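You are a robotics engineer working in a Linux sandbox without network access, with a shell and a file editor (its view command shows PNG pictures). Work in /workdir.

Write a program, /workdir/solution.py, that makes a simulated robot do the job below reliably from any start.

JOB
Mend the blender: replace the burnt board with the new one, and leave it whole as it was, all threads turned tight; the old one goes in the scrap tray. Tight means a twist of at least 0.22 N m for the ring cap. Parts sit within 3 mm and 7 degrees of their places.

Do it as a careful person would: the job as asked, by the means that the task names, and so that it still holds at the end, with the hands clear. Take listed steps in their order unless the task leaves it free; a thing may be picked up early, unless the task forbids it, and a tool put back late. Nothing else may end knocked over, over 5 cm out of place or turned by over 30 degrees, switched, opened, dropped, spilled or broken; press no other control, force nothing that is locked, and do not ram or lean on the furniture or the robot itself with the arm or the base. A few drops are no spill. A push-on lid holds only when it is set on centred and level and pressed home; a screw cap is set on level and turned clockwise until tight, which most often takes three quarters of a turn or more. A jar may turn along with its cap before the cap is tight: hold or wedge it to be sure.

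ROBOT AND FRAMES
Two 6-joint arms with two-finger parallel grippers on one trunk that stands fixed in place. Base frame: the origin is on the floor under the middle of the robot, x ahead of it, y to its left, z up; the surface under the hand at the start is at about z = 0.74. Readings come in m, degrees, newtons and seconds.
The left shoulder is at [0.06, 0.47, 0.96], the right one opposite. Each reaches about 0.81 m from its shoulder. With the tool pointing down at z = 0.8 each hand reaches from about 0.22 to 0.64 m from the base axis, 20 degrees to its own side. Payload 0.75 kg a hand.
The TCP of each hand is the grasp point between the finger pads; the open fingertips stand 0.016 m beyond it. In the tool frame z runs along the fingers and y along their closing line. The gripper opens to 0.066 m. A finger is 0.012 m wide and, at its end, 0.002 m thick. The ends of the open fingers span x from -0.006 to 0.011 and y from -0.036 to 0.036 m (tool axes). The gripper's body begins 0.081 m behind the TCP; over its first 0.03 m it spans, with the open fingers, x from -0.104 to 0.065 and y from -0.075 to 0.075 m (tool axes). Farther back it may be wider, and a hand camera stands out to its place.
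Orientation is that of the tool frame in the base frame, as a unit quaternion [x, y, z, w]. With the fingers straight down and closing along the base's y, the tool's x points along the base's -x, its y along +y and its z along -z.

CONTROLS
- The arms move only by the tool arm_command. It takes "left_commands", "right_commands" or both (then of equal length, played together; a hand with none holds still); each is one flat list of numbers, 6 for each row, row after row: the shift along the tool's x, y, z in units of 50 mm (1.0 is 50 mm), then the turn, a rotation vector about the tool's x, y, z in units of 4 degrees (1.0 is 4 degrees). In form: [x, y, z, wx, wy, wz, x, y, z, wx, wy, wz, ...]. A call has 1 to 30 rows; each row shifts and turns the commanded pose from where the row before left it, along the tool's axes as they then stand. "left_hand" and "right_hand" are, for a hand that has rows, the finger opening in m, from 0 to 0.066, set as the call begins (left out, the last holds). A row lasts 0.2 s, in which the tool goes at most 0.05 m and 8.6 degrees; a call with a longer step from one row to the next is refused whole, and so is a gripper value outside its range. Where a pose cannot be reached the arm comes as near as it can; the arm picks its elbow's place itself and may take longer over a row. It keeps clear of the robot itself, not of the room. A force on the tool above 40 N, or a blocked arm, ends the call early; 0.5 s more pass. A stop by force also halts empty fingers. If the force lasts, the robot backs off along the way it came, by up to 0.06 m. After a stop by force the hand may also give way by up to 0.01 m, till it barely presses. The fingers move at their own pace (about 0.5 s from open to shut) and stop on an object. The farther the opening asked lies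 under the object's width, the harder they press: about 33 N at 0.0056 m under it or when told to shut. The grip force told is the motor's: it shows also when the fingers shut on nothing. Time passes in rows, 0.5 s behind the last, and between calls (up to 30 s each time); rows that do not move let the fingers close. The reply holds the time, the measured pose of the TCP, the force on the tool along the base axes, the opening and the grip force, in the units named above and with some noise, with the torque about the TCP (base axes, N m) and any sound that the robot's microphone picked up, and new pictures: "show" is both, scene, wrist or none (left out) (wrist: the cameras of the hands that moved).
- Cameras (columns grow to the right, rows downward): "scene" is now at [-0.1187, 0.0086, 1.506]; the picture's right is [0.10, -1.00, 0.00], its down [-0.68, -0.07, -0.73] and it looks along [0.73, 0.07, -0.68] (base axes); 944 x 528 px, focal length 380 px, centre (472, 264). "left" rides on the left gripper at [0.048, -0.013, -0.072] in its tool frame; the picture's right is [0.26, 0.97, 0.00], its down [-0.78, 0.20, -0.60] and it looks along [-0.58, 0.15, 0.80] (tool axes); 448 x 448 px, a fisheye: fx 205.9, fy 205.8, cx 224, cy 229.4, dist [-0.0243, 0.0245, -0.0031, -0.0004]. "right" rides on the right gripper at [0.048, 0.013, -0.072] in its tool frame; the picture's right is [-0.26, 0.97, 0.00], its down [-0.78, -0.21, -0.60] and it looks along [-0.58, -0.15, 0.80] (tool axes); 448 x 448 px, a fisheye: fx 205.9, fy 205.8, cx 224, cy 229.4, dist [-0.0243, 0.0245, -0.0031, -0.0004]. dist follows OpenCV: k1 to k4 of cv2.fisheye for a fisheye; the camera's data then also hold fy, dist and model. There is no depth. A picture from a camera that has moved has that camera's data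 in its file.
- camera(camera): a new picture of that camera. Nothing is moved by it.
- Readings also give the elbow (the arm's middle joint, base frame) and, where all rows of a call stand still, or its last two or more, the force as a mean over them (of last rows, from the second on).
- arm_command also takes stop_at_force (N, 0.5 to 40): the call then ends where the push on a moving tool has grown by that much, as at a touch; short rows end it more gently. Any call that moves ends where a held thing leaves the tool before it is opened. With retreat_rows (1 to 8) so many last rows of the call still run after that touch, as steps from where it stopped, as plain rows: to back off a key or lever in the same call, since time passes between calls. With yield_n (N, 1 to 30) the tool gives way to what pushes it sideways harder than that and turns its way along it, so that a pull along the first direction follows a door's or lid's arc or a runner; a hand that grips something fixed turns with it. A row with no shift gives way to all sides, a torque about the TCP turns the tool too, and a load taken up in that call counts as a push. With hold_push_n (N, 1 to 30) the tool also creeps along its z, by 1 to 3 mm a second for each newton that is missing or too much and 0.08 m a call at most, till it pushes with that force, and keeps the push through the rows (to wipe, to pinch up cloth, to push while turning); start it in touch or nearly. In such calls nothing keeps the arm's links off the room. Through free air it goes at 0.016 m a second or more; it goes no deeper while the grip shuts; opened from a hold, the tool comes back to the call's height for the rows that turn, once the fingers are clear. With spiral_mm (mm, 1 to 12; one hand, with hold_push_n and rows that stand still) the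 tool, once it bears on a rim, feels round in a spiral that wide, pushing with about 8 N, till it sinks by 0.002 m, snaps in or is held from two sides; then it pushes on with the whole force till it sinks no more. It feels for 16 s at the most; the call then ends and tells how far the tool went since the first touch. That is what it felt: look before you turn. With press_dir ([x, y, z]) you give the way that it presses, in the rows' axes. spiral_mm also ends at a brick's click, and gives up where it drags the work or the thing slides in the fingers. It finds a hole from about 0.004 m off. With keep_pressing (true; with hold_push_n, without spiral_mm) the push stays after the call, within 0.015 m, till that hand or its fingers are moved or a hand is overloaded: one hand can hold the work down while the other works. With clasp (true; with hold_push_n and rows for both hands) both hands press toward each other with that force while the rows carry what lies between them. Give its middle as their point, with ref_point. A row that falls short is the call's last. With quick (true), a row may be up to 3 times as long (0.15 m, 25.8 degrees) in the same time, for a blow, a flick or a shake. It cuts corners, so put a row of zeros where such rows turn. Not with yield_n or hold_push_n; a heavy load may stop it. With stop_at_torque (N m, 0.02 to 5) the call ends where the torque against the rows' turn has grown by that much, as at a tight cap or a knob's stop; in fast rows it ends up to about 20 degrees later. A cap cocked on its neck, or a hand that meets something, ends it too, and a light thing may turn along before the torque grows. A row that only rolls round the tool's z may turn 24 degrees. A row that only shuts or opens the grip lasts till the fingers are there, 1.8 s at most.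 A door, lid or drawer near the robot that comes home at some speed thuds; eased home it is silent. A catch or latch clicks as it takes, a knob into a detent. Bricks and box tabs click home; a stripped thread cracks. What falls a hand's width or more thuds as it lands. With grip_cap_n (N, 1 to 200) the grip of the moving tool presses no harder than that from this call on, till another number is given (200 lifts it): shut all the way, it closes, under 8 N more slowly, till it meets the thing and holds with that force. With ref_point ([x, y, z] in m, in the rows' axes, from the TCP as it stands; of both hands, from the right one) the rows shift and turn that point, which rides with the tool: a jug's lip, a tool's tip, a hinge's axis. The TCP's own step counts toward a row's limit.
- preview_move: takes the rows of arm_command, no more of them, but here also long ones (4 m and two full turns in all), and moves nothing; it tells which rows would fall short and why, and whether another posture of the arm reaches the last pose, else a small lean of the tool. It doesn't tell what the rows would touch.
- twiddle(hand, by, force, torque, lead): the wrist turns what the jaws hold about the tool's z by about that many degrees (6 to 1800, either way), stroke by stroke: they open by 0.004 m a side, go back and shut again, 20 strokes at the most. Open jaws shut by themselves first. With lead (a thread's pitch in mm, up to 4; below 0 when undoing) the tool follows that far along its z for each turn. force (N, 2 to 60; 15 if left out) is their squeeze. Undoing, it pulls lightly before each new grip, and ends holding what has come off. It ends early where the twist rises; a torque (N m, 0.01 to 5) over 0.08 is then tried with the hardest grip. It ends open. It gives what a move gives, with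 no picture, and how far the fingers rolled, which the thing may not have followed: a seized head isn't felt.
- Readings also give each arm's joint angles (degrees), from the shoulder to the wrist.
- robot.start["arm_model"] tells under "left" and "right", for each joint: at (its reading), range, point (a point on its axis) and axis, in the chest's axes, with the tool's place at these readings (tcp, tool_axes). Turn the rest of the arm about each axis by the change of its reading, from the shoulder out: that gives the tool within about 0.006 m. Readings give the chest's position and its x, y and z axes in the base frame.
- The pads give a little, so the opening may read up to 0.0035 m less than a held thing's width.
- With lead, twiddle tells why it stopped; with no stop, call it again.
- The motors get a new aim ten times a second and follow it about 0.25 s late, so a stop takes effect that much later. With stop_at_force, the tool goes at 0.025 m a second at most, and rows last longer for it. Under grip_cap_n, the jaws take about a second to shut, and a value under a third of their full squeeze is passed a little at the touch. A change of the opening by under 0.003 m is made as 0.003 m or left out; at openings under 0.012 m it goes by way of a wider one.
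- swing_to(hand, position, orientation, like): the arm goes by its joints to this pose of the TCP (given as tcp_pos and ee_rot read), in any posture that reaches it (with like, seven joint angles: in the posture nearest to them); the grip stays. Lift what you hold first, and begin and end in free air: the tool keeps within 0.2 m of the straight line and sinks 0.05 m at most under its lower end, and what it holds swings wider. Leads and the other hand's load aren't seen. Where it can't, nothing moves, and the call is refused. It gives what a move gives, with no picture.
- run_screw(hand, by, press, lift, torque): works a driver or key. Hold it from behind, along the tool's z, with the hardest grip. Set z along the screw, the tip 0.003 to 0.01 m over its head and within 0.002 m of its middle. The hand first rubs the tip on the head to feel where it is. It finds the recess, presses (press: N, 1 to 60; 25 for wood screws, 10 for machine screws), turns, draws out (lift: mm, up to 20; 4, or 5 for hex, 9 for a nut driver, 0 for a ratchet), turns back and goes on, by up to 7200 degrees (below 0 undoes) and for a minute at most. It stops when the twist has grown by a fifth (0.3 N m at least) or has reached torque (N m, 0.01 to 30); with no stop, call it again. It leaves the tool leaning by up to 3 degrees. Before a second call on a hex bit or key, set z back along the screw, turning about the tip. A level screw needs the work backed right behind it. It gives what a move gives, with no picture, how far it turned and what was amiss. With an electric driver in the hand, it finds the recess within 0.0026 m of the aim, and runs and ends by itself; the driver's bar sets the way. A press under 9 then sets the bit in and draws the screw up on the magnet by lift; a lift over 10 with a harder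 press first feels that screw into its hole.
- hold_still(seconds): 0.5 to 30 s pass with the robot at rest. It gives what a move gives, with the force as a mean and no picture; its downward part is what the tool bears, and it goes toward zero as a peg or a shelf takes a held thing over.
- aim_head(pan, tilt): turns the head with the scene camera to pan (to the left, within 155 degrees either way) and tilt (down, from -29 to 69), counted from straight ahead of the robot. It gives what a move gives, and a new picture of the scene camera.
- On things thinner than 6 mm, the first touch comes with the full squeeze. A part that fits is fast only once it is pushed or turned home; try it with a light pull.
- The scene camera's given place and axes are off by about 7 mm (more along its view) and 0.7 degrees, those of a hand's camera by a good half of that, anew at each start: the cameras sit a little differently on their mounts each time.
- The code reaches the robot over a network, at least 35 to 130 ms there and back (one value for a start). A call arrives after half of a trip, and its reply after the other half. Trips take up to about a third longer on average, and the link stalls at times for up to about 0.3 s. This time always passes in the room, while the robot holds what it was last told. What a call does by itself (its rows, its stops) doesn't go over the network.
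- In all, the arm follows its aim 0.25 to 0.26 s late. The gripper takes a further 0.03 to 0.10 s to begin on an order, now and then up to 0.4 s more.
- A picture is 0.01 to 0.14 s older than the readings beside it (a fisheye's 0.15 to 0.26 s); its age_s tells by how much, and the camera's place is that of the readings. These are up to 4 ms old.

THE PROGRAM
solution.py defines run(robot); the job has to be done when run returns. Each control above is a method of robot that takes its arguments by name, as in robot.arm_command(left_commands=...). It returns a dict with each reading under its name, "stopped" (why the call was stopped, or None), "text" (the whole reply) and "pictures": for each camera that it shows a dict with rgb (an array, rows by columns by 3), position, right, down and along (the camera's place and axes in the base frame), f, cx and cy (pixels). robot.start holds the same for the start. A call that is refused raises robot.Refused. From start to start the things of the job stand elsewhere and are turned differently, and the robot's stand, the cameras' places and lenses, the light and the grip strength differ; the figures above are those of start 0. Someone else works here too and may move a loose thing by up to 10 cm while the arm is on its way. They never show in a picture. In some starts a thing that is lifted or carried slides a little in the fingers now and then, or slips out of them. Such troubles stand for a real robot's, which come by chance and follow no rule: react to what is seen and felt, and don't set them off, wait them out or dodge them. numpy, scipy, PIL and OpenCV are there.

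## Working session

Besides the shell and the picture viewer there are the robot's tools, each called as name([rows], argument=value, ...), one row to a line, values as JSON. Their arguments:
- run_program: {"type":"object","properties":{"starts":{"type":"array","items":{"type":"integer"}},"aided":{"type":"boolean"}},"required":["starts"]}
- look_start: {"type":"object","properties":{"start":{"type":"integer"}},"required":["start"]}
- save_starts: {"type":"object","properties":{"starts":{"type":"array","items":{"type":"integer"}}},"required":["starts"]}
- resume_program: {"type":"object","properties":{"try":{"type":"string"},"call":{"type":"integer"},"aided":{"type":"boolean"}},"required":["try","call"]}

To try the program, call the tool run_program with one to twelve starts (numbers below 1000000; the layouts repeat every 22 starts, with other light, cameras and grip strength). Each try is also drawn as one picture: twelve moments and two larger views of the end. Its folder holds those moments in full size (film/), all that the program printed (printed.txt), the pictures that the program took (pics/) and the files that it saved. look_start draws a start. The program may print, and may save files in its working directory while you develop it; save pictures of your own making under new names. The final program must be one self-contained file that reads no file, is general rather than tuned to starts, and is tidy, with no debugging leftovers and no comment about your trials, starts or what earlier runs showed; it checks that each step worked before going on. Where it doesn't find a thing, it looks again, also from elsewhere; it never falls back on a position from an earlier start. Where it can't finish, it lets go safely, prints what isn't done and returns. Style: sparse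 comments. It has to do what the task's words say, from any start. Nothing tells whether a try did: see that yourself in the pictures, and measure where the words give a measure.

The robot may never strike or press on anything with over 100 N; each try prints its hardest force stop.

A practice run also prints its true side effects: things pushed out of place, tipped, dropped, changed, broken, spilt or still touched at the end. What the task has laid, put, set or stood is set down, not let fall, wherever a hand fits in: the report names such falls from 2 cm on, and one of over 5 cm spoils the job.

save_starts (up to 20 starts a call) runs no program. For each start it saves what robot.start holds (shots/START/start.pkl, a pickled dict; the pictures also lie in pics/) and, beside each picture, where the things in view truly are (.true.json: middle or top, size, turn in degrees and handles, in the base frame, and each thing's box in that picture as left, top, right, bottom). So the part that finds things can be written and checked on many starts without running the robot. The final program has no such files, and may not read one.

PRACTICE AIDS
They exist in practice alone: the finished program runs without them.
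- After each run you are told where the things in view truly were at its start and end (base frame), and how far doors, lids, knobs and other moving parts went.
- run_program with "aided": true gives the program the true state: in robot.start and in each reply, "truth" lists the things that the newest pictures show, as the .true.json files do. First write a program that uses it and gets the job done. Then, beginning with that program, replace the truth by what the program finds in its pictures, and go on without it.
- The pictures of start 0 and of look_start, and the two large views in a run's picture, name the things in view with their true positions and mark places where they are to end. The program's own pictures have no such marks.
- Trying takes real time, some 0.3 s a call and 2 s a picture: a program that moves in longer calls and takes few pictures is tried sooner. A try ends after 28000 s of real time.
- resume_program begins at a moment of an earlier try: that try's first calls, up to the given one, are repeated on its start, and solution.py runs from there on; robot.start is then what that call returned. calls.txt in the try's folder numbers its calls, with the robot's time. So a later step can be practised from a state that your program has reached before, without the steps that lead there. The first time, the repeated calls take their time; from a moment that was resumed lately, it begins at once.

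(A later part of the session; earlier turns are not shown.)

```bash
cd /workdir && cat src/50_bench.py
```

```text
def tour(arm, number):
    """Varied poses that look down on the arm's side of the table from above all things."""
    for k in range(14 * number, 14 * number + 14):
        a, b, c, d, e = (k * np.sqrt([2, 3, 5, 7, 11]) + 0.5) % 1
        azimuth = HANDED[arm.side] * (55 * a - 5)
        sight = leaning(azimuth + 360 * c, 28 * d)[:, 2]
        R = about(sight, 240 * e - 120) @ turn(np.cross(-EZ, sight)) @ leaning(azimuth, 20 * b - 15)
        yield at_height(SHOULDER[arm.side] + heading(azimuth) * (0.3 + 0.25 * b), 1.05 + 0.04 * d), R


def raised(pose, height):
    return pose[0] + EZ * height, pose[1]


CELL = 0.01
CELLS = np.stack(np.meshgrid(np.arange(0.1, 0.8, CELL), np.arange(-0.5, 0.8, CELL), [TABLE], indexing="ij"), -1)[:, :, 0]
CEILING = lattice(np.arange(0.25, 0.9, 0.03), np.arange(-0.6, 0.7, 0.03), [0.98], [0])
PLATFORM = lattice([0.17], np.arange(-0.6, 0.61, 0.025), (0.78, 0.82), [0.04])


def bare_table(shots, near):
    """The cells that most pictures show in the colour that the table has around the given place."""
    uv = [shot.project(CELLS) for shot in shots]
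    shown = np.array([shot.shows(u) for shot, u in zip(shots, uv)])
    hue = np.diff(np.log([shot.sample(u, cv2.blur(shot.image, (3, 3))) + 5 for shot, u in zip(shots, uv)]), axis=-1)
    usual = np.median(hue[shown & (norm((CELLS - near)[..., :2]) < 0.25)], axis=0)
    return (shown & (norm(hue - usual) < 0.22)).sum(0) >= np.maximum(3, 0.4 * shown.sum(0))


class Bench:
    """The two arms and what is known of the things; looking, picking up and putting down."""

    def __init__(self, robot):
        readings = dict(robot.start)
        self.left, self.right = self.arms = [Arm(robot, readings, side) for side in ("left", "right")]
        nest = np.vstack([box(0.067, 0.075, (-0.008, 0)), box(0.067, 0.107, (-0.02, -0.019))])
        body = np.vstack([drum(0.028, (-0.1, 0)), box(0.006, 0.036, (0, 0.011)) - EX * 0.006, box(0.005, 0.005, (0, 0.09))])
        self.nest = Thing("blender", WHOLE, nest, NEST_TOP, 180)
        self.body = Thing("open body", open_body, body, BODY_TOP, 360, BODY)
        self.knob = Part("knob", KNOB, PALE, 0.0188, 0.0188, 0.013, 0.004, chrome=True)
        self.ring = Part("ring cap", RING, PALE + LIGHT / 3, 0.0257, 0.0257, 0.012, 0.0035)
        self.shell = Part("shell", SHELL, PALE - LIGHT / 2, 0.0248, 0.028, 0.075, 0.012)
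        self.board, self.burnt = Board("new board", NEW_EDGES), Board("burnt board", BURNT_EDGES)
        self.block = Thing("board block", BLOCK, box(0.044, 0.07, (-0.008, 0)), BLOCK_TOP, 180, BLOCK_EDGES)
        self.tray = Thing("scrap tray", TRAY, TRAY[:, :3] * 0.97, TRAY_TOP, 180)
        self.things = [self.nest, self.body, self.knob, self.ring, self.shell, self.board, self.burnt, self.block, self.tray]
        self.cloud, self.room = CEILING, np.zeros(CELLS.shape[:2])
        self.tours, self.close_ups = dict.fromkeys(self.arms, 0), []

    def home(self, arm):
        azimuth = -HANDED[arm.side] * 15
        return at_height(SHOULDER[arm.side] + heading(azimuth) * 0.28, 1.08), leaning(azimuth, 0)

    def held(self, arm):
        return next((thing for thing in self.things if thing.arm is arm), None)

    def standing(self, ignored=None):
        return [thing for thing in self.things if thing.p is not None and not thing.arm and thing is not ignored]

    def obstacles(self, ignored=None):
        return np.vstack([self.cloud, PLATFORM] + [thing.points() for thing in self.standing(ignored)])

    def surroundings(self, arm):
        return np.vstack([self.obstacles()] + [other.bulk() for other in self.arms if other is not arm])

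    def travel(self, arm, pose):
        thing = self.held(arm)
        arm.travel(*pose, self.surroundings(arm), thing and ConvexHull(thing.in_tool(thing.solid)))

    def retire(self, *arms):
        for arm in arms:
            if norm(arm.pose()[0] - self.home(arm)[0]) > 0.025:
                self.travel(arm, self.home(arm))

    def fits(self, arm, poses, width, obstacles, margin=0.0):
        return arm.reaches(*poses) and all(arm.clearance(arm.solve(*pose), obstacles, width) > margin for pose in poses)

    def look_around(self, arm):
        shots, obstacles = [], np.vstack([self.surroundings(arm), CEILING])
        self.tours[arm] += 1
        for k, pose in enumerate(tour(arm, self.tours[arm] - 1)):
            if self.fits(arm, [pose], OPEN, obstacles, 0.025):
                self.travel(arm, pose)
                arm.grip((OPEN, 0.03)[k % 2])
                shots.append(arm.look())
        self.retire(arm)
        return shots

    def candidates(self, thing, *views):
        """The likeliest places of a thing on the table, apart from those of other things."""
        found = [place for shots, (rough, z, yaws) in product(filter(None, views), thing.looks)
                 for place in search(rough, shots, np.array([0.47, 0.12, z]), (0.3, 0.56), yaws[::2], count=8)]
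        places, taken = [], [other.p for other in self.standing(thing) if other is not self.tray]
        if isinstance(thing, Part):
            taken += [point[:3] for other in self.standing(thing) for point in other.points()]
        for _, p, R in sorted(found, key=lambda place: -place[0]):
            if (norm((np.reshape(taken, (-1, 3)) - p) * FLAT) > 0.018).all():
                taken.append(p)
                places.append((p, R if thing.period else level(thing.R)))
        return places

    def survey(self):
        """Calibrates both arms, puts them in one frame, and finds the things and the free table."""
        clouds, views, bare = [], [], False
        for arm in self.arms:
            arm.swing(arm.solve(*self.home(arm)))
        for arm in self.arms:
            shots = self.look_around(arm)
            cloud = calibrate(arm, shots)
            p, R = self.candidates(self.nest, shots)[0]
            for _ in range(2):
                support, p, R = refine(WHOLE, shots, p, level(R), [0.005] * 3 + [0.3, 0.3, 8], (5, 3, 2, 2))
            if support < 0.3:
                raise Trouble("the blender is not to be seen")
            if arm is self.left:
                self.nest.p, self.nest.R = at_height(p, NEST_TOP), level(R)
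            arm.shift += self.nest.p - p
            clouds.append(cloud + self.nest.p - p)
            views.append(shots)
            bare = bare | bare_table(shots, self.nest.p)
        self.room = cv2.distanceTransform(np.pad(np.uint8(bare), 1), cv2.DIST_L2, 5)[1:-1, 1:-1] * CELL
        for part, top in ((self.body, BODY_TOP), (self.shell, SHELL_TOP), (self.ring, RING_TOP), (self.knob, KNOB_TOP)):
            part.p, part.R = at_height(self.nest.p, top), self.nest.R
        for thing, seen in ((self.block, views[:1]), (self.tray, views[1:]), (self.board, views)):
            thing.p, thing.R = self.candidates(thing, *seen)[0]
        cloud = np.vstack(clouds)
        cloud = cloud[(cloud[:, 2] > TABLE + 0.025) & (cloud[:, 0] > 0.25)]
        known = np.vstack([thing.points()[:, :3] for thing in self.standing()])
        cloud = cloud[(KDTree(known).query(cloud)[0] > 0.03) & (KDTree(cloud).query(cloud, 5)[0][:, -1] < 0.025)]
        self.cloud = np.c_[cloud, np.full(len(cloud), 0.015)]

    def vantages(self, arm, thing):
        """Two poses from which the hand camera looks steeply down on a thing from near, and from different sides."""
        obstacles, azimuth, options = self.surroundings(arm), arm.outward(thing.p), []
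        screens = obstacles[norm(obstacles[:, :3] - thing.p) > 0.04]
        for back, lean, swing, roll in product((0.07, 0.11, 0.16, 0.24), (0, 15, 30, 45), (0, 45, -45), (0, 60, -60, 130, -130)):
            R = leaning(azimuth + swing, lean, roll)
            p = thing.p - R @ [0.005, 0, back]
            sight = p + R @ arm.eye[0] - thing.p
            cost = np.degrees(np.arccos(unit(sight)[2])) + 200 * back + 0.03 * abs(roll - swing) + 0.1 * lean
            options.append((cost, (p, R), sight))
        chosen = []
        for _, pose, sight in sorted(options, key=lambda option: option[0]):
            if all(unit(sight) @ unit(other) < 0.92 for _, other in chosen) and self.fits(arm, [pose], OPEN, obstacles, 0.015):
                seen = screens[:, :3] - thing.p
                if norm(seen - np.clip(seen @ sight / (sight @ sight), 0, 1)[:, None] * sight).min() > 0.015:
                    chosen.append((pose, sight))
                    if len(chosen) == 2:
                        return [pose for pose, _ in chosen]
        return []

    def inspect(self, arm, thing):
        """Measures a thing's pose from near; tells whether it is there."""
        self.retire(*[other for other in self.arms if other is not arm])
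        self.close_ups = []
        for pose in self.vantages(arm, thing):
            self.travel(arm, pose)
            if not self.close_ups:
                arm.grip(OPEN)
            self.close_ups.append(arm.look())
        return bool(self.close_ups) and thing.measure(self.close_ups)

    def whereabouts(self, thing):
        """Places to look for a thing: where it was, what is seen from there, and what is seen on looking around."""
        yield thing.p, thing.R
        yield from self.candidates(thing, self.close_ups)[:2]
        self.retire(*self.arms)
        yield from self.candidates(thing, *[self.look_around(arm) for arm in self.arms])[:4]

    def find(self, thing, arm=None):
        """Finds a thing and measures its pose with the given arm's camera or else the nearer one's."""
        last = thing.p, thing.R
        for thing.p, thing.R in self.whereabouts(thing):
            thing.seen_by = arm or min(self.arms, key=lambda arm: norm(thing.p - SHOULDER[arm.side]) - 0.05 * (arm is self.left))
            if self.inspect(thing.seen_by, thing):
                return
        thing.p, thing.R = last
        raise Trouble(f"the {thing.name} is not to be found")

    def glance(self, shot, thing, height=0.0007):
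        """Corrects a thing's pose by one picture."""
        if not thing.fit([shot], [(thing.p, thing.R)], [0.002, 0.002, height, 0.4, 0.4, 1.5], 0.33):
            raise Trouble(f"the {thing.name} is not where it was")

    def check_hold(self, thing):
        """Makes sure that a thing is still in the fingers, and measures how it sits there; returns the picture."""
        arm, shot = thing.arm, thing.arm.look()
        if not thing.gripped():
            raise Trouble(f"the {thing.name} has left the fingers")
        thing.centre()
        thing.follow()
        thing.measure_held(shot)
        thing.attach(arm)
        return shot

    def take(self, arm, thing, grasp, aim=None):
        """Comes down on a thing from above and grips it, aiming with the hand camera at it or at what it stands in."""
        aim, width = aim or thing, thing.span(grasp)
        self.travel(arm, raised(hand(thing.p, thing.R, grasp), 0.04))
        arm.grip(min(width + 0.018, OPEN))
        arm.settle(*raised(hand(thing.p, thing.R, grasp), 0.032), 0.003)
        before = aim.p
        self.glance(arm.look(), aim)
        if aim is not thing:
            thing.p = thing.p + aim.p - before
        pose = hand(thing.p, thing.R, grasp)
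        arm.settle(*raised(pose, 0.018), 0.002)
        if arm.lower(*pose) > 0.004:
            raise Trouble(f"the fingers do not get down beside the {thing.name}")
        arm.relax()
        thing.width = arm.grip(0)
        if not -0.007 < thing.width - width < 0.003:
            thing.seated &= thing.width > 0.005
            raise Trouble(f"the fingers have not got the {thing.name}")
        arm.relax()
        thing.attach(arm)

    def lift(self, thing, way, step=0.006):
        arm = thing.arm
        arm.clearing = arm.pose()[0] + way, arm.pose()[1]
        arm.line(*arm.clearing, step)
        if not thing.gripped():
            raise Trouble(f"the {thing.name} has left the fingers")
        thing.seated = False

    def let_go(self, thing, p, R, seated=True):
        """Leaves a thing in the given pose."""
        arm = thing.arm
        arm.relax()
        thing.p, thing.R, thing.seated, thing.arm = p, R, seated, None
        arm.grip(min(thing.width + 0.016, OPEN))
        arm.rise(arm.pose()[0][2] + 0.033)

    def put(self, thing, p, R, into=None):
        """Sets a thing down by touch."""
        arm = thing.arm
        self.travel(arm, raised(hand(p, R, thing.grasp), 0.045))
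        shot = self.check_hold(thing)
        if into:
            self.glance(shot, into, 0.002)
        pose = hand(p, R, thing.grasp)
        arm.settle(*raised(pose, 0.016), 0.003)
        if arm.lower(*pose, -0.016) > 0.014:
            raise Trouble(f"the {thing.name} does not get down")
        self.let_go(thing, p, R, False)

    def spots(self, near, room, ignored=None):
        """Free places on the table, the nearest first."""
        cells = CELLS[::3, ::3][self.room[::3, ::3] > 0.055]
        taken = np.vstack([thing.points()[:, :2] for thing in self.standing(ignored)])
        cells = cells[KDTree(taken).query(cells[:, :2])[0] > room]
        return cells[norm((cells - near)[:, :2]).argsort()]
```

```bash
cd /workdir && sed -n 1,330p src/60_job.py
```

```text
PITCH, THREAD, FIRM = 0.00125, 0.004, 0.42
TIP = EX * 0.026
STROKE = LOW, HIGH = -60, 60


def shell_stayed(p, before, after):
    """Whether the wall under a lifted part is seen to have stayed behind rather than to have followed the hand."""
    facing = about(EZ, bearing(p - before.camera()[0]))
    wall = np.array([circle(0.025, -depth, LIGHT, 120)[45:76, :3] for depth in np.arange(0.013, 0.06, 0.002)]) @ facing.T + p
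    stayed, followed = [abs(after.sample(shot.project(wall)) - before.sample(before.project(wall))).mean() for shot in (after, before)]
    log('pull', stayed, followed)
    return followed > 0.8 * stayed


def spindle_stayed(p, before, after):
    """Whether the brass spindle has gone from the hole of the lifted ring cap."""
    hole = before.project(p + lattice(*[np.linspace(-0.005, 0.005, 21)] * 2, [0.004]))[None]
    was, now = [np.percentile(shot.sample(hole) @ GOLD, 95) for shot in (before, after)]
    log('pull', was, now)
    return now < 0.6 * was + 5


class Job(Bench):
    """The steps of the repair. Each can be begun anew after a mishap."""

    def __init__(self, robot):
        super().__init__(robot)
        self.burnt.seated, self.holding, self.seats = True, False, {}
        self.facing = self.wound = 0

    def can_take(self, arm, thing, p, R, grasp):
        pose = hand(p, R, grasp)
        return self.fits(arm, [pose, raised(pose, 0.045)], min(thing.span(grasp) + 0.018, OPEN), self.obstacles(thing))

    def grasps(self, arm, thing, p, R, **ways):
        return (grasp for grasp in thing.grasps(R, **ways) if self.can_take(arm, thing, p, R, grasp))

    def laying(self, arm, thing, grasp, taker, useful):
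        """A place and turn in which a hand can lay a thing down so that it is of use to the hand that takes it next."""
        near = self.nest.p + ([-0.1, 0.3, 0] if arm is taker is self.left else [-0.12, -0.1, 0])
        for spot in self.spots(near, 0.06, thing)[:60]:
            yaws = np.arange(0, 360, 20)
            for yaw in yaws[abs(wrap(yaws - self.left.outward(spot) + 90)).argsort()]:
                p, R = thing.lying(spot, yaw, grasp)
                if self.can_take(arm, thing, p, R, grasp) and useful(p, R):
                    return p, R
        return None

    def in_block(self, yaw):
        """The pose of a board that stands in the block with its bare back toward the yaw, counted from the block's."""
        return self.block.p + EZ * 0.015, self.block.R @ about(EZ, yaw) @ UPRIGHT

    def in_slot(self):
        return self.body.p + self.body.R @ [-0.006, 0, 0.026], self.body.R @ UPRIGHT

    def entering(self):
        """The pose of the held board in the slot, a little aslant if the arm falls short of the upright one."""
        p, R = self.in_slot()
        for axes in [R @ about(EY, -tilt) for tilt in range(8)]:
            pose = p + (R - axes) @ TIP, axes
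            if self.left.reaches(raised(hand(*pose, self.board.grasp), 0.025)):
                return pose
        raise Trouble("the slot is out of reach")

    def standing_plan(self, p, R):
        """A slanting grasp on the lying new board with which it can be stood in the block, and the way it then faces."""
        for grasp in self.grasps(self.left, self.board, p, R, leans=(39, 34, 29), rolls=[180], yaws=[0]):
            for yaw in (180, 0):
                poses = [raised(hand(*self.in_block(yaw), grasp), height) for height in (0, 0.03)]
                if self.fits(self.left, poses, 0.046, self.obstacles(self.board)):
                    return grasp, yaw
        return None

    def scrapping_plan(self, p, R):
        """A grasp on the lying burnt board with which the right hand can lay it in the tray, and its pose there."""
        right, burnt, tray = self.right, self.burnt, self.tray
        for grasp in self.grasps(right, burnt, p, R, yaws=(0, 180)):
            for yaw in np.arange(0, 360, 15):
                place = raised(burnt.lying(tray.p, right.outward(tray.p) + yaw, grasp), 0.004)
                if self.can_take(right, burnt, *place, grasp):
                    return grasp, place
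        return None

    def top_grasp(self, p, R):
        """The easiest grasp from above on the standing board with which it goes into the blender."""
        options = []
        for roll, lean in product((180, 0), range(-15, 25, 3)):
            grasp = np.array([-0.019, 0, -0.001]), UPRIGHT.T @ leaning(0, lean, roll)
            poses = [raised(hand(*place, grasp), height) for place in ((p, R), self.in_slot()) for height in (0, 0.025)]
            if self.left.reaches(*poses[:2]) and self.left.reaches(*poses[2:]):
                options.append((abs(lean) / 2 - roll - self.left.ease(*poses), grasp))
        return min(options, key=lambda option: option[0])[1] if options else None

    def round_grasp(self, p, depth, height, turns=()):
        """A grasp with which the left arm can lift and turn a round part: upright, but leaning to keep the elbow bent."""
        left, other, options = self.left, self.right.bulk(), []
        for lean, swing in product(range(0, 44, 4), (0, -25, -50) if self.holding else [0]):
            grasp = -EZ * depth, leaning(swing, lean)
            poses = [hand(p + EZ * h, self.radial(p, a), grasp) for h, a in [(0, 0), (height, 0), *product([THREAD], turns)]]
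            if self.fits(left, poses, 0.056, other, 0.002):
                options.append((lean - swing / 10 - left.ease(*poses), grasp))
        if not options:
            raise Trouble("the blender is out of the left arm's reach")
        return min(options, key=lambda option: option[0])[1]

    def radial(self, p, turned=0):
        return about(EZ, self.left.outward(p) + turned)

    def seat(self, thing, place, tip, rim, aim=None, lenience=0.0):
        """Lowers a thing past the rim of its seat, which it meets that far above it; where it bears on that, tries beside."""
        arm = thing.arm
        for k in range(12):
            p, R = place()
            pose = hand(p + heading(137.5 * k) * 0.0006 * k**0.5, R, thing.grasp)
            arm.settle(*raised(pose, rim + 0.006), 0.0015, thing.in_tool(tip))
            height = arm.lower(*pose, -0.008, thing.in_tool(tip), guided=rim)
            if height < min(0.004, 0.6 * rim) + k * lenience:
                return
            if aim and abs(height - rim) < 0.004:
                aim.p = aim.p + EZ * (height - rim) / 2
            arm.line(*raised(pose, rim + 0.012), 0.004)
            shot = self.check_hold(thing)
            if aim:
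                self.glance(shot, aim)
        raise Trouble(f"the {thing.name} does not go into its place")

    def lay(self, thing, useful=lambda p, R: True):
        """Puts a held thing down near the hand that holds it."""
        place = self.laying(thing.arm, thing, thing.grasp, thing.arm, useful)
        if place:
            self.put(thing, *place)
        elif thing is self.board:
            self.stand()
        else:
            raise Trouble(f"there is no room for the {thing.name}")

    def move_over(self, thing, taker, plan):
        """Lays a thing, with whichever hand gets at it, where there is a plan for it."""
        for arm in self.arms:
            if next(self.grasps(arm, thing, thing.p, thing.R), None):
                if arm is not thing.seen_by:
                    self.find(thing, arm)
                for grasp in self.grasps(arm, thing, thing.p, thing.R):
                    place = self.laying(arm, thing, grasp, taker, plan)
                    if place:
                        self.take(arm, thing, grasp)
                        self.lift(thing, EZ * 0.03)
                        self.put(thing, *place)
                        return self.find(thing, taker)
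        raise Trouble(f"neither hand can get at the {thing.name}")

    def take_up(self, thing, arm, plan):
        """Picks a thing that has just been found up by a plan, moving it first if there is none; returns the rest of the plan."""
        if not plan(thing.p, thing.R):
            self.move_over(thing, arm, plan)
        if arm is not thing.seen_by:
            self.find(thing, arm)
        if not plan(thing.p, thing.R):
            raise Trouble(f"the {thing.name} does not lie well")
        grasp, rest = plan(thing.p, thing.R)
        self.take(arm, thing, grasp)
        self.lift(thing, EZ * 0.04)
        return rest

    def fetch(self, part, grasp):
        """Picks a round part up from the table; one that has fallen over is first set up, by quarter turns."""
        left = self.left

        def plan(p, R):
            if not attitude(R[:, 2]):
                return self.can_take(left, part, p, R, grasp) and (grasp, True)
            tipping = self.grasps(left, part, p, R, leans=[54 if attitude(R[:, 2]) == 90 else 48], rolls=[180])
            return next(zip(tipping, [False]), None)

        for _ in range(5):
            if self.take_up(part, left, plan):
                return
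            self.lay(part, plan)
            self.find(part)
        raise Trouble(f"the {part.name} cannot be set upright")

    def stand(self):
        """Stands the held new board in the block."""
        board, left = self.board, self.left
        self.travel(left, raised(hand(*self.in_block(self.facing), board.grasp), 0.04))
        for height in (0.035, 0.024):
            left.settle(*raised(hand(*self.in_block(self.facing), board.grasp), height), 0.003)
            self.glance(self.check_hold(board), self.block)
        self.seat(board, lambda: self.in_block(self.facing), TIP, 0.011, self.block)
        self.let_go(board, *self.in_block(self.facing))

    def stand_board(self):
        """Stands the new board in the block, contacts down, so that it can be taken from above."""
        self.find(self.block, self.left)
        self.find(self.board)
        self.facing = self.take_up(self.board, self.left, self.standing_plan)
        self.stand()

    def holding_pose(self, foot):
        """Where the right hand grips the blender from the side, as deep, low and level as it reaches."""
        right, azimuth = self.right, self.right.outward(foot)
        for short, height, lean in product((-0.005, -0.001, 0.003, 0.005), (0.075, 0.09, 0.108), (90, 86, 82)):
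            R = leaning(azimuth, lean)
            p = foot + EZ * height - R @ PAD - heading(azimuth) * short
            q = right.solve(p, R)
            if q is not None and q[1] < LIMITS[1, 1] - 0.01 and q[4] < -0.18:
                return p, R
        return None

    def hold_body(self):
        """The right hand holds the body down in its nest, if it reaches that far."""
        right, foot, azimuth = self.right, self.nest.p, self.right.outward(self.nest.p)
        back, outline = -heading(azimuth), np.vstack([NEST, placed(SEAM, 0, self.nest.R.T @ about(EZ, azimuth))])
        pose = self.holding_pose(foot + back * 0.012)
        if not pose:
            return
        self.travel(right, (pose[0] + back * 0.058, pose[1]))
        right.grip(OPEN)
        right.settle(pose[0] + back * 0.043, pose[1], 0.002)
        shot, spread = right.look(), [0.006, 0.006, 0.004, 0.3, 0.3, 2]
        support, seen, _ = max((refine(outline, [shot], foot + shift, self.nest.R, spread, (10, 6, 3, 2, 2))
                                for shift in np.vstack([np.eye(3), -np.eye(3)]) * 0.006), key=lambda fit: fit[0])
        pose = self.holding_pose(seen if support > 0.35 else foot) or pose
        right.settle(pose[0] + back * 0.025, pose[1], 0.0015)
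        right.line(*pose, 0.005)
        right.relax()
        self.holding = 0.052 < right.grip(0) < 0.06
        right.relax()
        if not self.holding:
            self.release_body()

    def release_body(self):
        self.right.grip(OPEN)
        self.holding = False
        self.right.withdraw()
        self.retire(self.right)

    def sight(self, part):
        """Finds a round part and tells whether it is on the blender; the first time, notes how it sits there."""
        self.find(part)
        part.seated = part.p[2] > BODY_TOP
        if not attitude(part.R[:, 2]):
            part.R = level(part.R) if part is self.shell and part in self.seats else self.radial(part.p)
        self.seats.setdefault(part, (part.p, part.R))
        return part.seated

    def place_on(self, part, below):
        """The pose that a part had on the blender, over the axis of the one below it."""
        p, R = self.seats[part]
        return at_height(below.p, p[2]), R

    def sits(self, part, below, margin):
        """Whether a part is seen squarely on the one below it, and no higher than it was."""
        seated, off = self.sight(part), part.p - self.place_on(part, below)[0]
        log('sits', part.name, mm(off))
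        return seated and off[2] < margin and norm(off[:2]) < 0.0035

    def pull_off(self, part, stayed, aside=0.0):
        """Lifts a part a little and, if the blender stays behind, right off; tells whether it came."""
        left = self.left
        before, (p, R), left.heard = left.look(), left.pose(), ""
        for shift in (aside, aside + EZ * 0.015, EZ * 0.015):
            short = -left.line(p + shift, R, 0.002)[2]
        if "pop" not in left.heard and (short > 0.006 or not stayed(part.p, before, left.look())):
            left.line(p, R, 0.003)
            return False
        self.lift(part, EZ * 0.021)
        return True

    def park(self, part):
        for spot in self.spots(self.nest.p + [0.01, 0.4, 0], 0.075):
            p = at_height(spot, part.rest)
            pose = hand(p, self.radial(p), part.grasp)
            if self.fits(self.left, [pose, raised(pose, 0.06)], OPEN, self.surroundings(self.left), 0.01):
                return self.put(part, p, self.radial(p))
        raise Trouble(f"there is no room for the {part.name}")

    def remove_knob(self):
        """Pulls the knob off; a body that is not held is wedged in its nest by a push to the side."""
        knob = self.knob
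        if self.sight(knob):
            self.retire(self.left)
            self.hold_body()
            self.take(self.left, knob, self.round_grasp(knob.p, knob.depth, 0.04))
            if not self.pull_off(knob, shell_stayed, knob.R[:, 1] * (0 if self.holding else 0.017)):
                raise Trouble("the knob does not come off")
            self.park(knob)
            self.release_body()

    def wind(self, grasp, start, end):
        """Turns the hand about the ring cap's axis."""
        angles = np.linspace(start, end, int(abs(end - start) / 6) + 2)[1:]
        self.left.track(self.left.plan([hand(self.ring.p, self.radial(self.ring.p, a), grasp) for a in angles]))

    def regrip(self, grasp, start, end):
        left, ring = self.left, self.ring
        left.relax()
        left.grip(OPEN)
        self.wind(grasp, start, end)
        left.resync()
        left.settle(*hand(ring.p, self.radial(ring.p, end), grasp), 0.0015)
        left.relax()
        left.grip(0)
        if not ring.gripped():
            raise Trouble("the fingers have lost the ring cap")

    def ring_grasp(self):
        return self.round_grasp(self.seats[self.ring][0], self.ring.depth, 0.04, STROKE)

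    def remove_ring(self):
        ring = self.ring
        if not self.sight(ring):
            return
        grasp, at = self.ring_grasp(), 0
        self.take(self.left, ring, grasp)
        risen, top = ring.p[2] - self.seats[ring][0][2], self.seats[ring][0][2] + THREAD
        undone = 360 * max(risen - 0.001, 0) / PITCH
        while undone < 2500:
            self.wind(grasp, at, HIGH)
            ring.p, undone = at_height(ring.p, min(ring.p[2] + PITCH * (HIGH - at) / 360, top)), undone + HIGH - at
            at = 0 if undone > 1250 and at else LOW
            self.regrip(grasp, HIGH, at)
            if at == 0:
                ring.attach(self.left)
                if self.pull_off(ring, spindle_stayed):
                    return self.park(ring)
                self.regrip(grasp, 0, 0)
        raise Trouble("the ring cap does not come off")

    def take_shell(self):
```

```bash
cd /workdir && sed -n 330,600p src/60_job.py
```

```text
    def take_shell(self):
        shell = self.shell
        grasp = self.round_grasp(self.seats[shell][0], shell.depth, 0.115)
        if not shell.seated:
            return self.fetch(shell, grasp)
        self.take(self.left, shell, grasp)
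        self.lift(shell, EZ * 0.012, 0.002)
        self.lift(shell, EZ * 0.1)

    def remove_shell(self):
        if self.sight(self.shell):
            self.take_shell()
            self.park(self.shell)

    def remove_burnt(self):
        """Draws the burnt board out of its slot and lays it down for the right hand."""
        burnt, body, left = self.burnt, self.body, self.left
        if not burnt.seated:
            return
        self.find(body, left)
        burnt.p, burnt.R = self.in_slot()
        grasp = np.array([-0.014, 0, -0.002]), UPRIGHT.T @ leaning(0, 55)
        place = self.laying(left, burnt, grasp, self.right, self.scrapping_plan)
        if not place:
            raise Trouble("there is no room to hand the burnt board over")
        self.take(left, burnt, grasp, body)
        self.lift(burnt, EZ * 0.02, 0.003)
        self.lift(burnt, body.R @ [-0.04, 0, 0.01])
        self.put(burnt, *place)

    def scrapped(self):
        return (abs((self.burnt.p - self.tray.p) @ self.tray.R)[:2] < [0.05, 0.07]).all()

    def scrap_burnt(self):
        burnt, tray, right = self.burnt, self.tray, self.right
        self.find(tray, right)
        self.find(burnt)
        if not self.scrapped():
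            self.put(burnt, *self.take_up(burnt, right, self.scrapping_plan), tray)
            self.find(burnt, right)
        if not self.scrapped():
            raise Trouble("the burnt board is not in the tray")

    def find_standing_board(self):
        self.find(self.block, self.left)
        self.facing += 180 * (self.in_block(self.facing)[1][:, 2] @ self.board.R[:, 2] < 0)
        self.board.p, self.board.R = self.in_block(self.facing)

    def draw_block(self):
        """Draws the block, by the board in it, just near enough for a grasp from above."""
        board, block, left = self.board, self.block, self.left
        toward = unit((SHOULDER["left"] - board.p) * FLAT)
        need = next(by for by in np.arange(0, 0.2, 0.004) if self.top_grasp(board.p + toward * by, board.R))
        way = toward * (need + 0.009)
        self.take(left, board, board.grasp, block)
        left.line(left.pose()[0] + way + EZ * 0.002, left.pose()[1], 0.003)
        block.p = block.p + way
        self.let_go(board, *self.in_block(self.facing))
        self.find_standing_board()

    def fit_board(self):
        board, body, left = self.board, self.body, self.left
        if not board.seated:
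            self.stand_board()
        self.find(body, left)
        self.find_standing_board()
        if not self.top_grasp(board.p, board.R):
            self.draw_block()
        grasp = self.top_grasp(board.p, board.R)
        if not grasp:
            raise Trouble("the board block is too far away")
        self.take(left, board, grasp, self.block)
        self.lift(board, EZ * 0.035, 0.004)
        self.check_hold(board)
        p, R = raised(hand(*self.entering(), board.grasp), 0.025)
        self.travel(left, (p + body.R @ [-0.045, 0, 0.008], R))
        left.line(p - body.R[:, 0] * 0.006, R, 0.008)
        self.glance(self.check_hold(board), body)
        self.seat(board, self.entering, TIP, 0.011, body)
        self.let_go(board, *self.in_slot())
        shot, foot = left.look(), lattice((0.003, 0.006, 0.009), (-0.011, -0.008, 0.008, 0.011), [0]) @ board.R.T + board.p
        red, green, _ = np.median(shot.sample(shot.project(foot[None]))[0], axis=0)
        log('mounted', red, green)
        if green < 1.2 * red:
            board.p, board.seated = at_height(board.p, board.rest), False
            raise Trouble("the new board is not in the slot")

    def bring(self, part, p, R, height):
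        self.travel(self.left, raised(hand(p, R, part.grasp), height))
        self.left.settle(*raised(hand(p, R, part.grasp), height - 0.005), 0.002)
        self.check_hold(part)

    def set_shell(self):
        shell, foot = self.shell, -EZ * self.shell.height
        p, R = self.place_on(shell, self.body)
        self.take_shell()
        self.bring(shell, p, R, 0.113)
        if self.left.lower(*hand(p, R, shell.grasp), 0.022, shell.in_tool(foot), 0.007) > 0.03:
            raise Trouble("the shell does not go over the board")
        self.check_hold(shell)
        self.seat(shell, lambda: (p, R), foot, 0.006, lenience=0.001)
        self.let_go(shell, p, R)

    def feel(self, p, start, end):
        """Turns the held shell by small steps; returns the angle at which it resists, if it does."""
        sense = np.sign(end - start)
        for angle in np.arange(start, end, 3 * sense):
            self.left.line(*hand(p, self.radial(p, angle), self.shell.grasp))
            if -sense * self.left.twist() > 0.3:
                return angle
        return None

    def finds_key(self):
        """Turns the shell through a stroke under a light push; if the body's key stops it both ways, leaves it midway."""
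        shell, left = self.shell, self.left
        if not self.sight(shell):
            raise Trouble("the shell is not on the blender")
        shell.R, p = self.radial(shell.p, HIGH / 2), self.place_on(shell, self.body)[0] - EZ * 0.002
        self.take(left, shell, self.round_grasp(p, shell.depth, 0.04, STROKE))
        one = self.feel(p, HIGH / 2, LOW)
        other = None if one is None else self.feel(p, one, one + 36)
        if other is not None:
            left.line(*hand(p, self.radial(p, (one + other) / 2), shell.grasp))
        self.let_go(shell, p, shell.R)
        return other is not None

    def fit_shell(self):
        if not self.sits(self.shell, self.body, 0.003):
            self.set_shell()
        if not (any(self.finds_key() for _ in range(6)) and self.sits(self.shell, self.body, 0.003)):
            raise Trouble("the shell does not sit right")

    def set_ring(self):
        ring = self.ring
        p, R = raised(self.place_on(ring, self.shell), THREAD)
        self.fetch(ring, self.ring_grasp())
        self.bring(ring, p, R, 0.038)
        self.seat(ring, lambda: (p, R), -EZ * 0.012, 0.018)
        self.let_go(ring, p, R)
        self.wound = 0
        if not self.sight(ring):
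            raise Trouble("the ring cap is not on the blender")

    def screw(self, grasp, at):
        """Turns the ring cap clockwise, by small steps near the thread's end; returns the angle at which it resists or the stroke ends."""
        while True:
            step = min(20 if self.wound < 900 else 4, at - LOW)
            self.wind(grasp, at, at - step)
            at, self.wound = at - step, self.wound + step
            if at == LOW or self.left.twist() > FIRM:
                return at

    def tighten(self):
        """Screws the ring cap down until it resists in two grips running; tells whether it came to that."""
        ring, left, grasp, start, resisted = self.ring, self.left, self.ring_grasp(), 0, False
        self.take(left, ring, grasp)
        for _ in range(18):
            end = self.screw(grasp, start)
            if tight := resisted and end > start - 25:
                # Ease the body off the nest's key.
                left.relax()
                self.wind(grasp, end + 3, end + 5)
                break
            ring.p = at_height(ring.p, max(ring.p[2] - PITCH * (start - end) / 360, self.seats[ring][0][2]))
            self.regrip(grasp, end, HIGH)
            start, resisted = HIGH, end > LOW
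        self.let_go(ring, ring.p, ring.R)
        return tight

    def fit_ring(self):
        ring = self.ring
        if not self.sight(ring):
            self.set_ring()
        if not self.tighten():
            # It looks the same either way up, but its thread takes only one way.
            self.remove_ring()
            ring.p, ring.R = ring.resting(ring.p, ring.R @ OVERTURNED)
            raise Trouble("the ring cap does not get tight")
        if not self.sits(ring, self.shell, 0.0025):
            self.remove_ring()
            raise Trouble("the ring cap does not go all the way down")

    def set_knob(self):
        knob = self.knob
        p, R = self.place_on(knob, self.ring)
        self.fetch(knob, self.round_grasp(p, knob.depth, 0.04))
        self.bring(knob, p, R, 0.033)
        self.seat(knob, lambda: (p, R), -EZ * 0.013, 0.009)
        self.let_go(knob, p, R)
        if not self.sight(knob):
            raise Trouble("the knob is not on the blender")

    def press_knob(self):
        """Presses the knob with the fingertips until it snaps home."""
        knob, left = self.knob, self.left
        p, R = self.place_on(knob, knob)
        aim, axes = pose = hand(p, R, self.round_grasp(p, -0.005, 0.04))
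        self.travel(left, raised(pose, 0.03))
        left.grip(0.012)
        left.settle(*raised(pose, 0.012), 0.002)
        for _ in range(9):
            if "snap" not in left.heard and left.read("wrist_force")[2] < 30:
                left.line(aim, axes, 0.002)
                aim = aim - EZ * 0.003 - 0.6 * FLAT * left.error(*pose)
        left.withdraw()

    def fit_knob(self):
        knob, left = self.knob, self.left
        left.heard = ""
        if not self.sight(knob):
            self.set_knob()
        if "snap" not in left.heard:
            self.press_knob()
        if not self.sits(knob, self.ring, 0.0025 if "snap" in left.heard else 0.0008):
            raise Trouble("the knob does not snap home")

    def rest(self):
        self.retire(*self.arms)

    def recover(self):
        """Gets both hands empty and into free air."""
        for arm in self.arms:
            thing = self.held(arm)
            if thing and not thing.seated and not thing.gripped():
                thing.follow()
                above = thing in self.seats and norm((thing.p - self.seats[thing][0])[:2]) < 0.02
                thing.p = self.seats[thing][0] if above else at_height(thing.p, thing.rest)
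            if thing and (thing.seated or not thing.gripped()):
                thing.arm = None
            if not self.held(arm):
                arm.relax()
                arm.grip(min(arm.read("grip_width") + 0.016, OPEN))
            arm.withdraw()
        self.holding = False
        for thing in filter(None, map(self.held, self.arms)):
            self.lay(thing)

    def leave(self):
        self.recover()
        self.rest()

    def persist(self, step):
        """Tries a step several times; tells whether it was done."""
        for attempt in range(5):
            try:
                if attempt:
                    self.recover()
                step()
                return True
            except Exception as trouble:
                print(f"{step.__name__}: {trouble}")
                log(traceback.format_exc())
        return False

    def steps(self):
        return [self.survey, self.stand_board, self.remove_knob, self.remove_ring, self.remove_shell, self.remove_burnt,
                self.scrap_burnt, self.fit_board, self.fit_shell, self.fit_ring, self.fit_knob, self.rest]


def run(robot):
    job = Job(robot)
    undone = list(dropwhile(job.persist, job.steps()))
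    if undone:
        job.persist(job.leave)
        print("Not done:", ", ".join(step.__name__.replace("_", " ") for step in undone))
```

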